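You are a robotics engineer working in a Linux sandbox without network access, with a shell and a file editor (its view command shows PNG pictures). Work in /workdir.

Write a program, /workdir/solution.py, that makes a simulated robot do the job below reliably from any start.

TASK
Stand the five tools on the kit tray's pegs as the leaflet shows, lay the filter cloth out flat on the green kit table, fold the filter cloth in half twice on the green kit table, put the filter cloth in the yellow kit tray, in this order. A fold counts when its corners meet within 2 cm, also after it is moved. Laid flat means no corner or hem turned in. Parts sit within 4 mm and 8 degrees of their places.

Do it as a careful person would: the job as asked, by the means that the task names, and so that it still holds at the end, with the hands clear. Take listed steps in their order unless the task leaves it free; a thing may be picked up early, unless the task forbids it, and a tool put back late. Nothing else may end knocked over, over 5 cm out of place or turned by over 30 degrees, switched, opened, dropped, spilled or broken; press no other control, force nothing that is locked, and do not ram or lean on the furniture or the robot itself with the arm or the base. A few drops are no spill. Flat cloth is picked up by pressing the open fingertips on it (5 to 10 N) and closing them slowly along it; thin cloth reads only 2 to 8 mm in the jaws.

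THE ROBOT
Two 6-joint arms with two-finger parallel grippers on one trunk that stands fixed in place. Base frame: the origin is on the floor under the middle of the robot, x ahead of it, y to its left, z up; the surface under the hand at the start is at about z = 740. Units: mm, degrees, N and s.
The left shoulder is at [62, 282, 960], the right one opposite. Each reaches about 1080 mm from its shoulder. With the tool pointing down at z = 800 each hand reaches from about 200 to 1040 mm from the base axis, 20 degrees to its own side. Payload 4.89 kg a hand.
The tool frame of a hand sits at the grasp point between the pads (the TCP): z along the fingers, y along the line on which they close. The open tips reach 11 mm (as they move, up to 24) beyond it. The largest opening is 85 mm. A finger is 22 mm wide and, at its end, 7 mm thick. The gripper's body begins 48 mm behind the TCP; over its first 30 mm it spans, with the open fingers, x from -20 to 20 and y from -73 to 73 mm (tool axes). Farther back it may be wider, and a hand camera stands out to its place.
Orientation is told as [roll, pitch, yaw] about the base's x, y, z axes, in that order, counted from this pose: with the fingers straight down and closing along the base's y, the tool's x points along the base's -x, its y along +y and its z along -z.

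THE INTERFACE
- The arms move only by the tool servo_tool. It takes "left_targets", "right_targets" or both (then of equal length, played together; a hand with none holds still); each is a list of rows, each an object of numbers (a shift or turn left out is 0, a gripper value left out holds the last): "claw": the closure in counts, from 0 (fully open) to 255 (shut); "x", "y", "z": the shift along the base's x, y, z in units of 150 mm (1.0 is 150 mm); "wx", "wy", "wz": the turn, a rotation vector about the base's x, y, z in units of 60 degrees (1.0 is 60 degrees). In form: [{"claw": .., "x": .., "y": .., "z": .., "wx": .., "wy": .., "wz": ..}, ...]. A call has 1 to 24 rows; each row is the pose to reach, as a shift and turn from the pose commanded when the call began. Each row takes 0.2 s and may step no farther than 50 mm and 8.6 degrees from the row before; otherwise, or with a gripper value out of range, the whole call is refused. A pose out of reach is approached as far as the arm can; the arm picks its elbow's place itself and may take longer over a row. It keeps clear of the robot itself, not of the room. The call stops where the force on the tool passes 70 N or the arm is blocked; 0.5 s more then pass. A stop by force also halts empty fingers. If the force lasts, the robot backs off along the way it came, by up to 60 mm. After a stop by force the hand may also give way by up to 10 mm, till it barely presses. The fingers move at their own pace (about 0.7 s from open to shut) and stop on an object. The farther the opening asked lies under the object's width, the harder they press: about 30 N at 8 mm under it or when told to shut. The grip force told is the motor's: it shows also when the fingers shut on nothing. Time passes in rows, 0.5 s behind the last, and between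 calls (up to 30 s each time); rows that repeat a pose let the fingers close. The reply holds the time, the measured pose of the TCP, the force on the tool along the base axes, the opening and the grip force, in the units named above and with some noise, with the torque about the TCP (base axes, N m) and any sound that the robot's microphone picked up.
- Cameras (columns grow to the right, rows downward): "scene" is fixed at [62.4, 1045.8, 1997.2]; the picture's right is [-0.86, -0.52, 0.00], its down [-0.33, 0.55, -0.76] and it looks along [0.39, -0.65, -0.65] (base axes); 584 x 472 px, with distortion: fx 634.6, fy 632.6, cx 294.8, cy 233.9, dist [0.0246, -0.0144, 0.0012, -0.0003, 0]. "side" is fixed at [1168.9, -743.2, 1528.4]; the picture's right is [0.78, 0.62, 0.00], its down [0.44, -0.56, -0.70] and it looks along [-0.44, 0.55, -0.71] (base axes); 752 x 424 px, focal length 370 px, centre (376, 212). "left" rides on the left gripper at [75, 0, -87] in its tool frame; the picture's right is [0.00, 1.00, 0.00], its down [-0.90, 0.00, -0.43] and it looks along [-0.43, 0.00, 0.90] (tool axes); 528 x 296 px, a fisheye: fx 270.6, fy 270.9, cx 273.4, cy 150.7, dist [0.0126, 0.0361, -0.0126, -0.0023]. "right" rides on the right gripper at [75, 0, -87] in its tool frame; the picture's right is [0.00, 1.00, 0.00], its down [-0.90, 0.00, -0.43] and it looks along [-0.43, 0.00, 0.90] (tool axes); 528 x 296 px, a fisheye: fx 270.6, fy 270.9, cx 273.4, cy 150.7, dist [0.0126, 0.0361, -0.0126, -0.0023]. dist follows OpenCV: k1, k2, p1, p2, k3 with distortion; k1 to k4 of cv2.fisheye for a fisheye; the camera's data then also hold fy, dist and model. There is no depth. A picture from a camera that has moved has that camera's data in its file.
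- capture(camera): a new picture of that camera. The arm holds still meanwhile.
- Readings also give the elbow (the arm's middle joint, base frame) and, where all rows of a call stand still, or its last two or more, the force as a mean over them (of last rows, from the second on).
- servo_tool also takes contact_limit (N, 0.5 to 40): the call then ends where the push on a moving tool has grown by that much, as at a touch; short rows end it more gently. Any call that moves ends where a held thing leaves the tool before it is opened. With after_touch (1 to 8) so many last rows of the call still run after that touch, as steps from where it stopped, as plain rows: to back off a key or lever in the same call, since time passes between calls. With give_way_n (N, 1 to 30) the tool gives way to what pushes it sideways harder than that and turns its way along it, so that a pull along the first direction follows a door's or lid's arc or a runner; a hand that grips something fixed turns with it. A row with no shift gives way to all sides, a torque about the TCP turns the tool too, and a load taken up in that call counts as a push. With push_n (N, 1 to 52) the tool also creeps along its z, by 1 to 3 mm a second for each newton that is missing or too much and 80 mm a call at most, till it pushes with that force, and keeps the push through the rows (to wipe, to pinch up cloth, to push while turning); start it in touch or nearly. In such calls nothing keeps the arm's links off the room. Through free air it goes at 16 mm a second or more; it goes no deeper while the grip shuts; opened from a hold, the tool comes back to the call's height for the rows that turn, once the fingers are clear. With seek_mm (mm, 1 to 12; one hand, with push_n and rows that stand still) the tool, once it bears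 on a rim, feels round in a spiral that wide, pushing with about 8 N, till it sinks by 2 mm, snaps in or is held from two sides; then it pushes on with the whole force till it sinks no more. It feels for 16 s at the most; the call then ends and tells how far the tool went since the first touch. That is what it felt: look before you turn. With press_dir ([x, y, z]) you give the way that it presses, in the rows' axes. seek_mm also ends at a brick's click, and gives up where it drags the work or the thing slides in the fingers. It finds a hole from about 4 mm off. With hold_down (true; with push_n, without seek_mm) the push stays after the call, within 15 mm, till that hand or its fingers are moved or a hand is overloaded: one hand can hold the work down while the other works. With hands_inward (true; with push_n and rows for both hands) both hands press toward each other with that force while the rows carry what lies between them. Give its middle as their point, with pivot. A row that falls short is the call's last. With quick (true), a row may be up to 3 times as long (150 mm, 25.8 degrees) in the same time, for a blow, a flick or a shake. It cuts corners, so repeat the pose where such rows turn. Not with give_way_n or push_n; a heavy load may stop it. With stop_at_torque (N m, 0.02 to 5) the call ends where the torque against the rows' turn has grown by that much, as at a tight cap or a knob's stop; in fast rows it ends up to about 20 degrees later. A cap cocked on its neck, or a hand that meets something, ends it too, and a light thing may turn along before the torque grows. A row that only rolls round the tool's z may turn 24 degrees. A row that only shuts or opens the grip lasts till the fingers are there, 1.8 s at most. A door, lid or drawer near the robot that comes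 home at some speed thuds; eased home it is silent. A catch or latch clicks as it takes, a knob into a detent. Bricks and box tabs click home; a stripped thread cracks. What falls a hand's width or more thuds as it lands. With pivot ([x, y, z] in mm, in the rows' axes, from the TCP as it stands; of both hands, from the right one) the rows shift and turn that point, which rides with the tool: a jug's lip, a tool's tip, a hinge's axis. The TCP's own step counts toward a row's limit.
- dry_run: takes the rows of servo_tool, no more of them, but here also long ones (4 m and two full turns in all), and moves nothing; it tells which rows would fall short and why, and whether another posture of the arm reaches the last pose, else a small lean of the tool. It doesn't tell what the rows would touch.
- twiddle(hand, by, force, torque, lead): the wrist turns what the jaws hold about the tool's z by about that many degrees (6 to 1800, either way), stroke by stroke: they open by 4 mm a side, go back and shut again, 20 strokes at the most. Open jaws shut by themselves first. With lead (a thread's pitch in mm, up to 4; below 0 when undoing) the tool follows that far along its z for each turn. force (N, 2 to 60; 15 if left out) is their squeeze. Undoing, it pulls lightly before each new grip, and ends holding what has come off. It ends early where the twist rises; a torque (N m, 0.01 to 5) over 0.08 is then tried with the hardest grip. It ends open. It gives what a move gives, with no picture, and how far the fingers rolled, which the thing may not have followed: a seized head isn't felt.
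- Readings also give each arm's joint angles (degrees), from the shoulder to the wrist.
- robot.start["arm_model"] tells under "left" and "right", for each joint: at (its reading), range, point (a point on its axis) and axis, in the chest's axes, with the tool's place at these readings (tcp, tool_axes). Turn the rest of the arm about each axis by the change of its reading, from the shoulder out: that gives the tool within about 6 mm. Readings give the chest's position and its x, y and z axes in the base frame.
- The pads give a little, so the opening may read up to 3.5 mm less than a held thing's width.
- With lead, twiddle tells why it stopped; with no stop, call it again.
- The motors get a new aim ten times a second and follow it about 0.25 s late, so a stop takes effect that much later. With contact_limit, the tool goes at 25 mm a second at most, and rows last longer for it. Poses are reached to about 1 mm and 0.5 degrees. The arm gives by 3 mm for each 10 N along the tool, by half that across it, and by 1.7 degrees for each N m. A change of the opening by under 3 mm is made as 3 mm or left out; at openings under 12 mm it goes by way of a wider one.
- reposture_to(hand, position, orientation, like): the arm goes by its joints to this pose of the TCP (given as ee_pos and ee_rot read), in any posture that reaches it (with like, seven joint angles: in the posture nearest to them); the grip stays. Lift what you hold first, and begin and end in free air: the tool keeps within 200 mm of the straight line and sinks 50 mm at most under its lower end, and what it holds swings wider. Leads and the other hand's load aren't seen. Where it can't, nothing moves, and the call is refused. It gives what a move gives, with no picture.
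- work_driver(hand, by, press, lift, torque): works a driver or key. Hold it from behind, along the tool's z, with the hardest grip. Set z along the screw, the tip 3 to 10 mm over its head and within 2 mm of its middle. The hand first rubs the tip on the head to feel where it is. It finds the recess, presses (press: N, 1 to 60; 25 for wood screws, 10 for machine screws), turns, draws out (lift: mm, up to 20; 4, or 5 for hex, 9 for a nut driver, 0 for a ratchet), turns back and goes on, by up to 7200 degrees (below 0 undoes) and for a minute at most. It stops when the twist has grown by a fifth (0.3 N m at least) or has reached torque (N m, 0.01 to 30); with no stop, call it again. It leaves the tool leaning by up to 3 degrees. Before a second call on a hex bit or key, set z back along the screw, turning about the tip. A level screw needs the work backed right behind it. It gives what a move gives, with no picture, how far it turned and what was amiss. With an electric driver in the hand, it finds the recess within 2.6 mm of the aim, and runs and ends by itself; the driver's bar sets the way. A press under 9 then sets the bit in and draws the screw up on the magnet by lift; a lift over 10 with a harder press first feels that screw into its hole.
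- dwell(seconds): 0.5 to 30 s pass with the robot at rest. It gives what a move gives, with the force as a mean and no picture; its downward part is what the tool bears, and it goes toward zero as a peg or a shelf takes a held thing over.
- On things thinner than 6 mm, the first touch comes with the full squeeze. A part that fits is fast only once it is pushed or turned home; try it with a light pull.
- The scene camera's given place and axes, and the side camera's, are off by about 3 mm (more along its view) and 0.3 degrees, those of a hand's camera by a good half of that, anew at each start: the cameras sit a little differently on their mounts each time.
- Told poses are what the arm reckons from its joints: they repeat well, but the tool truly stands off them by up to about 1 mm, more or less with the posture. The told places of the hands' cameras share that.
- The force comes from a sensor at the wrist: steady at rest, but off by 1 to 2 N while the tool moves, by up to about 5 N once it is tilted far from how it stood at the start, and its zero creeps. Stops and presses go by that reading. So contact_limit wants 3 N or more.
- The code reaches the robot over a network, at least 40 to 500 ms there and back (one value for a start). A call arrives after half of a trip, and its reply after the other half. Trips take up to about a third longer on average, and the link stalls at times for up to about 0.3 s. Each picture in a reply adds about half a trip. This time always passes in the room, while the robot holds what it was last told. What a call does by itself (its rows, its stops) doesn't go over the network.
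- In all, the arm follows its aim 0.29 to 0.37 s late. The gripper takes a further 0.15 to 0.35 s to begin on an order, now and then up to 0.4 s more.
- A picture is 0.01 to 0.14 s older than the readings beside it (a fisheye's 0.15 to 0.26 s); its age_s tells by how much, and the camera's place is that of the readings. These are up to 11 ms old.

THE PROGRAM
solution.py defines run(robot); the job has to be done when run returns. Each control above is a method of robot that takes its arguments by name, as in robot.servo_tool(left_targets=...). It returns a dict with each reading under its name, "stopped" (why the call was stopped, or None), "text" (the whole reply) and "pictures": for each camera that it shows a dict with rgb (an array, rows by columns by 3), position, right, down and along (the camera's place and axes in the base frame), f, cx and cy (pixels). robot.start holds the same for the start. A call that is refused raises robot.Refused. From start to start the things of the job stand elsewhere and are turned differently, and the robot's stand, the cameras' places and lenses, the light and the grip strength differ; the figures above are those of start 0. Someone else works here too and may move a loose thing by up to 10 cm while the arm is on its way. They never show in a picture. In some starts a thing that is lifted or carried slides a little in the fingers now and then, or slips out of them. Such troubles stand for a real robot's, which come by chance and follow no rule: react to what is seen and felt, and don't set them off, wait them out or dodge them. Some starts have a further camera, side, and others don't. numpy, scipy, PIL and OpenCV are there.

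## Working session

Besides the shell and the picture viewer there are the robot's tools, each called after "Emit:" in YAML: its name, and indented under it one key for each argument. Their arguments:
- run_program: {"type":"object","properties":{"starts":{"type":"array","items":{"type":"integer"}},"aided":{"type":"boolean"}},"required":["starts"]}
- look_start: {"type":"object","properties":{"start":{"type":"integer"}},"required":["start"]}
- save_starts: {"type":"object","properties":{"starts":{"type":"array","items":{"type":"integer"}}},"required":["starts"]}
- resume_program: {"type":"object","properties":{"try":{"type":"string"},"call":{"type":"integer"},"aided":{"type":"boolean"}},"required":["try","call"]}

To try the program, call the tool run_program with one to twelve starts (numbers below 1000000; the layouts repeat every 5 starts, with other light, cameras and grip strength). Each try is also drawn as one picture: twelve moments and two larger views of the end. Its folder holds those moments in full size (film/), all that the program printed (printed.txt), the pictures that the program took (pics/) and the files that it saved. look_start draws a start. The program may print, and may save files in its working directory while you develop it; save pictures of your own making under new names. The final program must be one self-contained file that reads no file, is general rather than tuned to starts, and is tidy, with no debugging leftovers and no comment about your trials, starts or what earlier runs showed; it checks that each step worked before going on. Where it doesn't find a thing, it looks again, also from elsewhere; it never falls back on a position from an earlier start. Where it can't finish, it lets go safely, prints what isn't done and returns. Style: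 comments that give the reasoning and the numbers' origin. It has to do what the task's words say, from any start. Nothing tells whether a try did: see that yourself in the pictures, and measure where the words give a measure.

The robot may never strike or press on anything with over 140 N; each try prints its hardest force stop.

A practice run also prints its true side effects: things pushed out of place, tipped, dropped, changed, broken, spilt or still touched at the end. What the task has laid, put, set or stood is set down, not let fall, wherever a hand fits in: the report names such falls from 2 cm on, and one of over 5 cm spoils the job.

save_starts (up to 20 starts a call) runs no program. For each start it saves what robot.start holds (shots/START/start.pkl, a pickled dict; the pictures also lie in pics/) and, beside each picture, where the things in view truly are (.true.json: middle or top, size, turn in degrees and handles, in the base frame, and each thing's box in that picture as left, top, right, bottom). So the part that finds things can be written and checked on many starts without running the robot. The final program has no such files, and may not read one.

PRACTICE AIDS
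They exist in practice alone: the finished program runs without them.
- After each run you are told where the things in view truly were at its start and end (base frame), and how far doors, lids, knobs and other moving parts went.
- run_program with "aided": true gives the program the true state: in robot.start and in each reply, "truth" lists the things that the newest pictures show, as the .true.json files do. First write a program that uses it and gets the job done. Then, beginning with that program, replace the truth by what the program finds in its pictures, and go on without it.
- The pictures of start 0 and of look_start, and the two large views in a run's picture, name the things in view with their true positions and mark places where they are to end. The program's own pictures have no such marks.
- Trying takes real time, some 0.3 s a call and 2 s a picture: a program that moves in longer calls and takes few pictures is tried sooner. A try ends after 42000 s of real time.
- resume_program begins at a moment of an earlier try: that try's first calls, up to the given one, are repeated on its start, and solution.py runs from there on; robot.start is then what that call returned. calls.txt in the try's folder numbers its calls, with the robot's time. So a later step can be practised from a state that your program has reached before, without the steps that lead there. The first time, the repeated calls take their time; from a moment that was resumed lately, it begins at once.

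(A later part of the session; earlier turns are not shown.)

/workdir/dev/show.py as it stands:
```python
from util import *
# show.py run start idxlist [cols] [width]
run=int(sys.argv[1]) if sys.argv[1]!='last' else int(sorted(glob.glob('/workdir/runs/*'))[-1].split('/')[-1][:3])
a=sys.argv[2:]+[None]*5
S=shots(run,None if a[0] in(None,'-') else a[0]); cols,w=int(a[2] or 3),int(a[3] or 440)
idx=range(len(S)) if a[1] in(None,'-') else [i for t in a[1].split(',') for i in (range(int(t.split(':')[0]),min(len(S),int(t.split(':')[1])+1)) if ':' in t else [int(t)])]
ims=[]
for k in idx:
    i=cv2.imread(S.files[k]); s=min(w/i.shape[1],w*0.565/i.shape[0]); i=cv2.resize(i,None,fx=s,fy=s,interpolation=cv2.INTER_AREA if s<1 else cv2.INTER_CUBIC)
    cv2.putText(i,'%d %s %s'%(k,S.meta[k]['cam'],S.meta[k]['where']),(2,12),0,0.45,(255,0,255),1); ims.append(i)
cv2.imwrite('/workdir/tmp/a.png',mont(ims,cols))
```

```bash
cd /workdir; sed -n '/^259 /,/^311 /p' runs/086_start18/log.txt | grep -v -E "overview<advance|^# (left|right) corner" | cut -c1-170; cd dev; python3 show.py 086 18 59,60,61,62,63,64,65,66,69,70,75,76 3 520
```

```text
# folds 0 excess [-56. -15.] fill 0.992 flaws [10, 30, 3077, 790] [750. -25.  90.] 68
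# draw in [65.  0.] {'left': array([862.,  86.]), 'right': array([ 846., -112.])}
260 t611/1970 slide<draw_in L [860.2,86.1,29.3] [4,-2,-90] F[-1,0,1] g0.0/25 R [846.2,-112.9,28.1] [0,0,-90] F[0,0,0] g0.0/29
261 t614/1987 press<slide L [925.6,86.1,25.0] [4,-2,-90] F[-2,-1,7] g0.0/25 R [911.1,-111.6,25.7] [0,0,-90] F[-1,0,6] g0.0/29
262 t616/1992 rise<slide L [925.6,86.4,76.6] [4,-2,-90] F[-1,0,0] g0.0/25 R [911.0,-112.0,77.2] [0,0,-90] F[0,0,0] g0.0/29
263 t619/1995 park<overview L [578.6,460.2,249.3] [0,0,0] F[-1,-1,0] g0.0/25
# folds 0 excess [2.3 1.1] fill 0.989 flaws [64, 2692, 80, 82] [781.2 -15.2 176.5] 449
# draw in [20.  0.] {'left': array([930.,  88.]), 'right': array([ 910., -112.])}
268 t629/2011 slide<draw_in L [926.3,89.5,29.7] [8,-3,-90] F[-1,-1,1] g0.0/25 R [909.6,-112.7,28.4] [2,1,-90] F[0,0,0] g0.0/29
269 t631/2023 press<slide L [946.7,89.5,25.6] [8,-3,-90] F[-3,-1,6] g0.0/25 R [929.3,-112.4,26.0] [2,1,-90] F[-1,0,7] g0.0/28
270 t632/2028 rise<slide L [946.7,89.4,76.1] [8,-3,-90] F[0,0,0] g0.0/25 R [929.3,-112.2,76.9] [2,1,-90] F[0,0,0] g0.0/29
271 t636/2033 park<overview L [580.7,459.3,250.4] [0,0,0] F[-2,-1,0] g0.0/25
# folds 0 excess [4.1 0.8] fill 0.990 flaws [68, 2608, 95, 70] [798.5 -14.7 176.1] 0
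# wipe [ 966.  -173.5] 311 36 11.471648636304504
276 t648/2051 wipe<smooth R [897.2,-97.5,31.0] [4,4,-139] F[0,0,1] g11.9/0
277 t649/2055 wipe<smooth R [907.1,-108.4,30.6] [4,4,-138] F[0,0,0] g11.9/0
278 t655/2084 press<wipe R [931.0,-134.9,10.8] [2,4,-139] F[0,0,7] g80.9/3
279 t656/2088 rise<smooth R [930.7,-134.8,61.7] [2,4,-139] F[0,0,0] g80.0/0 stopped in row 2 (right hand): the held thing left the tool
# folds 0 excess [2.6 2.9] fill 0.995 flaws [73, 1376, 91, 67] [815.7 -32.6 176.3] 0
# wipe [ 982.9 -191.8] 311 25 15.274129711338276
284 t670/2106 wipe<smooth R [939.2,-146.8,30.3] [4,8,-138] F[0,0,0] g11.9/0
285 t671/2110 wipe<smooth R [948.8,-158.2,30.2] [4,8,-138] F[0,0,0] g11.9/0
286 t674/2127 press<wipe R [959.4,-168.5,23.1] [3,8,-138] F[0,1,10] g38.9/1
287 t682/2161 press<pinch R [946.6,-155.9,27.5] [0,8,-138] F[1,-1,7] g0.0/29
288 t686/2178 press<unpinch R [961.5,-173.2,22.8] [0,8,-139] F[0,0,3] g49.3/0
289 t687/2185 rise<unpinch R [961.4,-173.1,76.4] [0,8,-139] F[0,0,0] g48.7/0
# folds 0 excess [100.2 102.9] fill 0.693 flaws [12617, 1581, 10713, 83] [ 898.2 -123.4  176.1] 676
# wipe [1110.5 -336.1] 311 0 inf
# wipe [1048.5   13.3] -16 13 inf
# wipe [1028.8 -279. ] -165 8 inf
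# wipe [1073.8 -135.2] 105 21 51.669391232440425
294 t702/2214 wipe<smooth R [1082.2,-218.1,31.3] [5,-36,12] F[0,0,2] g11.9/0
295 t703/2216 wipe<smooth R [1078.0,-203.0,30.0] [5,-36,12] F[1,0,1] g11.9/0
296 t708/2225 press<wipe R [1075.5,-181.9,23.1] [2,-36,14] F[-3,-5,12] g59.7/4
297 t709/2228 rise<smooth R [1074.4,-179.2,69.9] [3,-36,13] F[0,0,1] g58.3/0
# wipe [ 714.7 -228.5] -97 19 0.9277316048068116
298 t712/2233 wipe<smooth R [725.0,-151.6,29.4] [-4,0,-7] F[0,0,0] g11.9/0
299 t714/2240 wipe<smooth R [722.3,-166.1,27.9] [-4,0,-7] F[0,0,0] g11.9/0
300 t719/2262 press<wipe R [720.6,-187.7,20.2] [-3,0,-7] F[0,1,8] g56.3/2
301 t720/2265 rise<smooth R [719.2,-188.2,70.5] [-3,0,-7] F[0,0,0] g54.5/0
# folds 0 excess [-7.  5.] fill 0.995 flaws [79, 2372, 104, 67] [845.9 -73.1 177. ] 2
# wipe [1010.4 -230.9] 312 34 15.207211487426045
306 t732/2282 wipe<smooth R [939.4,-156.7,31.2] [4,8,-137] F[0,0,1] g11.9/0
307 t733/2286 wipe<smooth R [948.9,-167.2,30.7] [4,8,-137] F[0,0,0] g11.9/0
308 t738/2316 press<wipe R [973.5,-192.9,10.4] [2,8,-138] F[-1,1,8] g83.2/2
309 t739/2321 rise<smooth R [973.9,-193.3,61.0] [2,8,-138] F[0,0,0] g81.2/0
# filter cloth: stopped in row 4 (right hand): the held thing left the tool; the commanded pose is now the measured one
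311 t746/2332 look_over<search L [730.4,198.9,289.7] [0,10,0] F[-2,0,0] g85.3/0 R [729.1,-420.1,290.4] [0,10,0] F[0,0,0] g84.7/0
```

View /workdir/tmp/a.png

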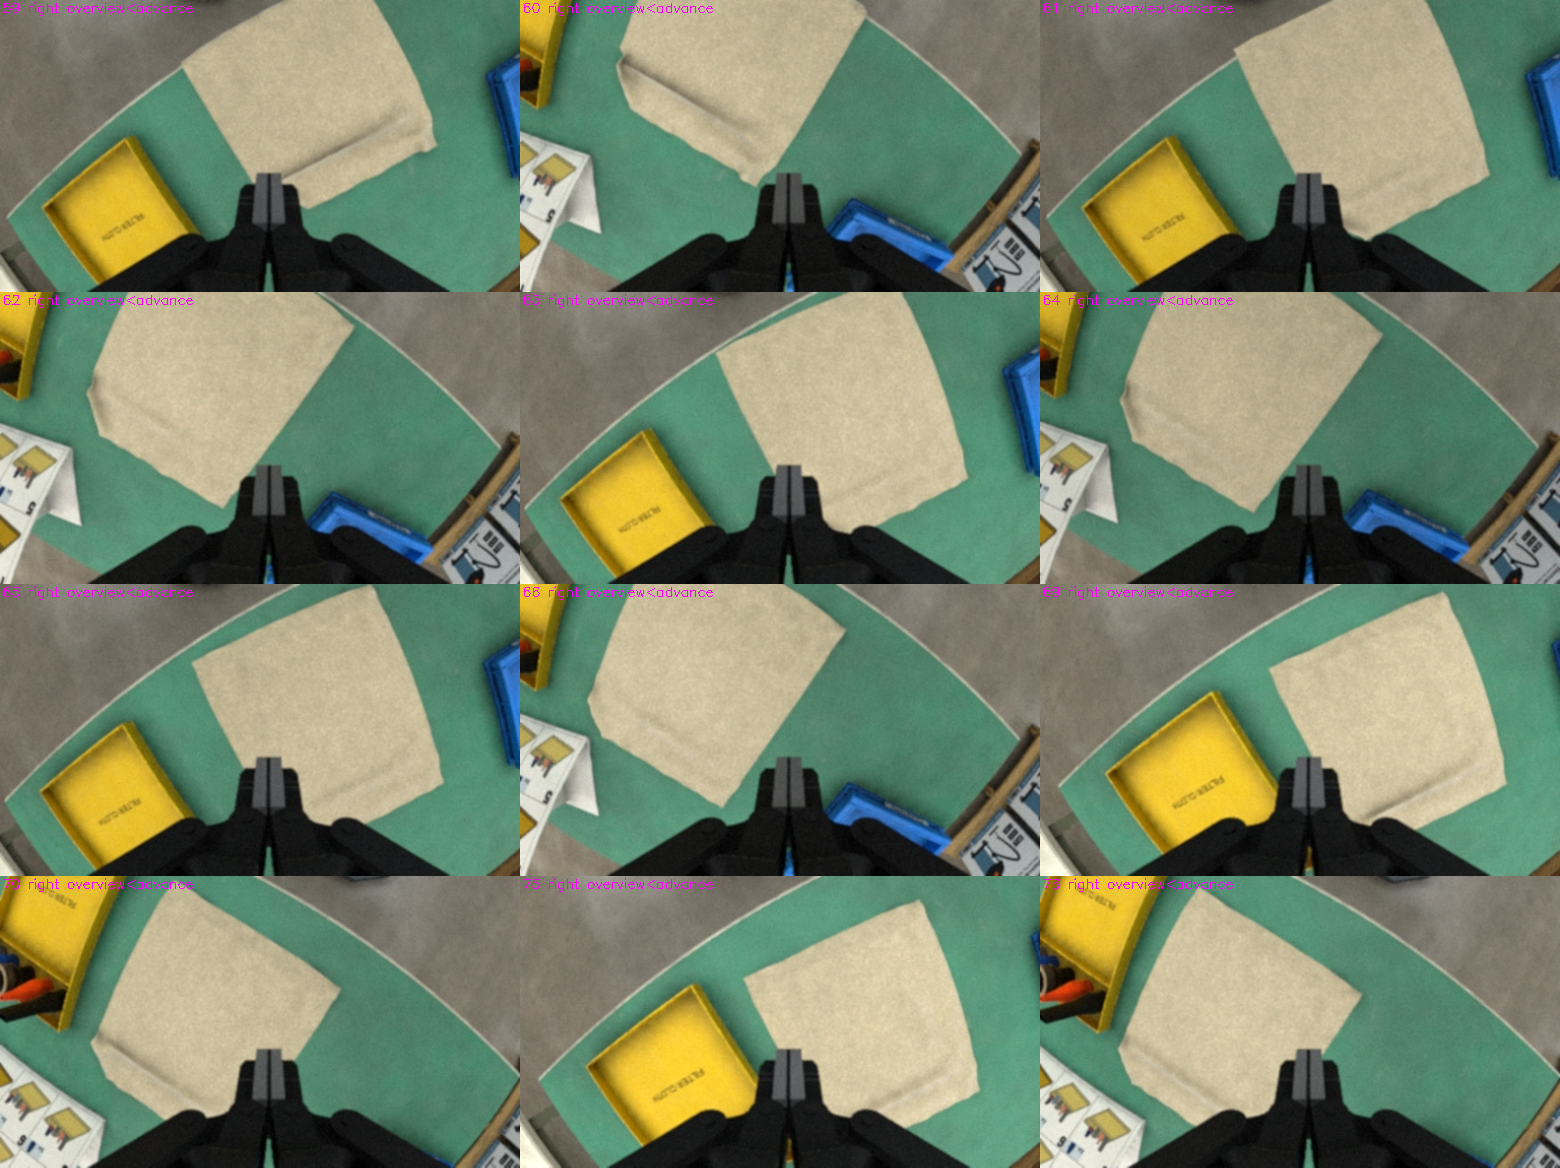

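```bash
cd /workdir; cat dev/ev.py | head -30; sed -n 1,94p src/20_vision.py; cd dev; python3 show.py 086 18 67,68 2 760
```

```text
# events of a run: troubles, and what moved (aided)
import pickle,sys,glob,numpy as np
d=sorted(glob.glob('/workdir/runs/%03d_start%s'%(int(sys.argv[1]),sys.argv[2] if len(sys.argv)>2 else '*')))[0]
M={m['n']:m for m in pickle.load(open(d+'/meta.pkl','rb'))}; K={}; prev=''
for l in open(d+'/log.txt').read().split('\n'):
    if l.startswith('#'):
        if ':' in l: print(prev[:120])
        print(l.split('; the comm')[0][:150])
    elif ' PIC ' in l:
        m=M[int(l.split()[0])]
        for t in m['truth'] or []:
            if 'tilt' not in t: continue
            k=t['name']
            if k in K and np.linalg.norm(np.subtract(t['centre'],K[k]))>3: print('    @',m['n'],'pic',l.split()[2],k,np.array(t['centre'],int).tolist(),'tilt',t['tilt'],'yaw',t['yaw'])
            K[k]=t['centre']
    else: prev=l

# --------------------------------------------------------------------------
# Seeing: only the hand cameras are used, since the others stand anywhere.
# --------------------------------------------------------------------------
HIDDEN, GREEN, BLUE, ORANGE, YELLOW, DARK, GREY, BEIGE = range(8)
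TABLE_RGB = np.array([92.0, 162.0, 132.0])


class Picture:
    """A hand camera's picture, with the camera's model and a colour class for each pixel."""

    def __init__(self, data, gap, mount_error=np.zeros(6)):
        self.rgb = np.ascontiguousarray(data["rgb"], dtype=np.uint8)
        self.told_origin = np.array(data["position"], float)
        self.told_axes = np.array([data["right"], data["down"], data["along"]], float)
        self.focal = np.array([data["f"], data.get("fy", data["f"])], float)
        self.centre = np.array([data["cx"], data["cy"]], float)
        # The lens as a table: a ray's angle off the axis against its radius in the picture.
        self.angles = np.linspace(0.0, 1.45, 400)
        k = np.array(data.get("dist", np.zeros(5)), float)
        if data.get("model") == "fisheye":
            self.radii = self.angles * np.polyval([k[3], k[2], k[1], k[0], 1.0], self.angles ** 2)
        else:
            flat = np.tan(self.angles)
            self.radii = np.maximum.accumulate(flat * np.polyval([k[-1], k[1], k[0], 1.0], flat ** 2))
        self.remount(mount_error)
        self.tint = self._balanced()
        self.classes = self._classified(gap)

    def remount(self, error):
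        """Correct the told pose by a shift (mm) and a turn (degrees) in the camera's own axes."""
        self.origin = self.told_origin + error[:3] @ self.told_axes
        self.axes = Rotation.from_rotvec(error[3:], degrees=True).as_matrix() @ self.told_axes

    def _pixels(self, local):
        side = np.maximum(np.hypot(local[..., 0], local[..., 1]), 1e-9)
        radius = np.interp(np.arctan2(side, local[..., 2]), self.angles, self.radii)
        return local[..., :2] * (radius / side)[..., None] * self.focal + self.centre

    def project(self, points):
        """Pixels of base-frame points; those beside or behind the camera land outside the picture."""
        return self._pixels((np.asarray(points, float) - self.origin) @ self.axes.T)

    def rays(self, pixels):
        flat = (np.asarray(pixels, float) - self.centre) / self.focal
        radius = np.maximum(np.linalg.norm(flat, axis=-1), 1e-9)
        angle = np.interp(radius, self.radii, self.angles)
        return np.concatenate([flat * (np.sin(angle) / radius)[..., None], np.cos(angle)[..., None]], -1) @ self.axes

    def on_level(self, pixels, height):
        """Where the rays through these pixels meet the level so high over the table."""
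        rays = self.rays(pixels)
        length = (TABLE_Z + height - self.origin[2]) / np.minimum(rays[..., 2], -1e-3)
        return (self.origin + rays * length[..., None])[..., :2]

    def sample(self, image, points, smooth=False):
        """The image's values at a grid of base-frame points; 0 outside the picture."""
        return cv2.remap(image, self.project(points).astype(np.float32), None,
                         cv2.INTER_LINEAR if smooth else cv2.INTER_NEAREST)

    def _balanced(self):
        """Exposure and colour cast are taken out by scaling the table top to its usual green."""
        soft = cv2.GaussianBlur(self.rgb.astype(np.float32), (0, 0), 0.7)
        r, g, b = np.moveaxis(soft, -1, 0)
        table = (g > 1.25 * r) & (g > 1.03 * b) & (b > 1.05 * r) & (g > 50)
        if table.sum() < 1500:
            return soft
        lit = table & (g >= np.median(g[table]))
        gain = TABLE_RGB / np.median(soft[lit], axis=0)
        # Cameras also differ in saturation, which is no cast: the cast is put right only in part.
        return soft * (gain[1] * np.clip(gain / gain[1], 0.88, 1.14) ** 0.5).astype(np.float32)

    def _classified(self, gap):
        r, g, b = np.moveaxis(self.tint, -1, 0)
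        classes = np.where((r > 1.04 * b) | (g > 175), BEIGE, GREY).astype(np.uint8)
        classes[(b < 0.5 * g) & (r > 0.9 * g)] = YELLOW
        classes[(g > 1.22 * r) & (g > 0.95 * b)] = GREEN
        classes[(self.tint.max(axis=-1) < 50) | ((self.tint.max(axis=-1) < 74) & (g - r < 25))] = DARK
        classes[(r > 1.55 * g + 8) & (r > b)] = ORANGE
        classes[(b > 1.12 * g + 8) & (b > 1.45 * r + 8)] = BLUE
        # The fingers: pad, its bracket and the link down to the body, as (x, from y, to y, z).
        tip = tip_reach(gap)
        half = gap / 2
        levels = [(13, half - 2.5, half + 10.5, tip + 2), (14, half - 2.5, half + 18, tip - 18),
                  (15, half - 2.5, half + 22, tip - 38), (20, half - 2, half + 33, tip - 47), (20, 8, half / 2 + 50, -52)]
        for sign, pair in itertools.product((1, -1), zip(levels, levels[1:])):
            corners = np.array([(sx * x, sign * y, z) for x, *ys, z in pair for y in ys for sx in (1, -1)])
            pixels = self._pixels((corners - CAMERA_IN_TOOL) @ CAMERA_AXES.T)
            cv2.fillConvexPoly(classes, cv2.convexHull(np.round(pixels).astype(np.int32)), HIDDEN)
        return classes

    def shows(self, solid):
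        """The share of a solid that is in sight."""
        return np.mean(self.sample(self.classes, solid) != HIDDEN)
```

View /workdir/tmp/a.png

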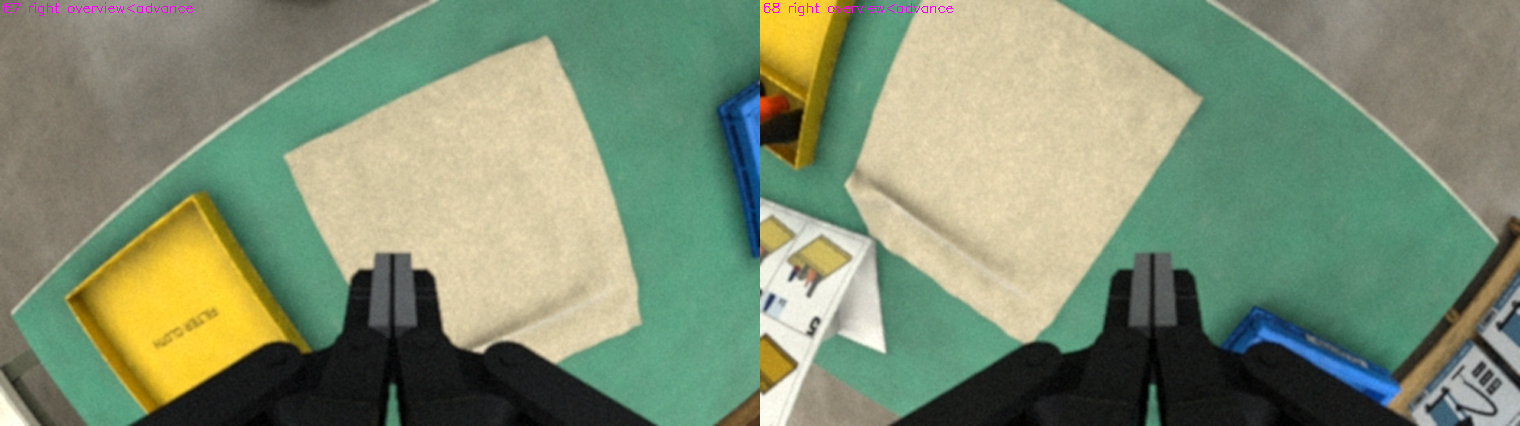

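```bash
cd /workdir; ls; wc -l src/*.py
```

```text
__pycache__
dev
old
pics
runs
shots
solution.py
src
start0
tmp
   289 src/10_base.py
   228 src/20_vision.py
   407 src/30_world.py
   404 src/40_tools.py
   128 src/45_outline.py
   285 src/50_cloth.py
   480 src/55_clothwork.py
    38 src/60_run.py
  2259 total
```

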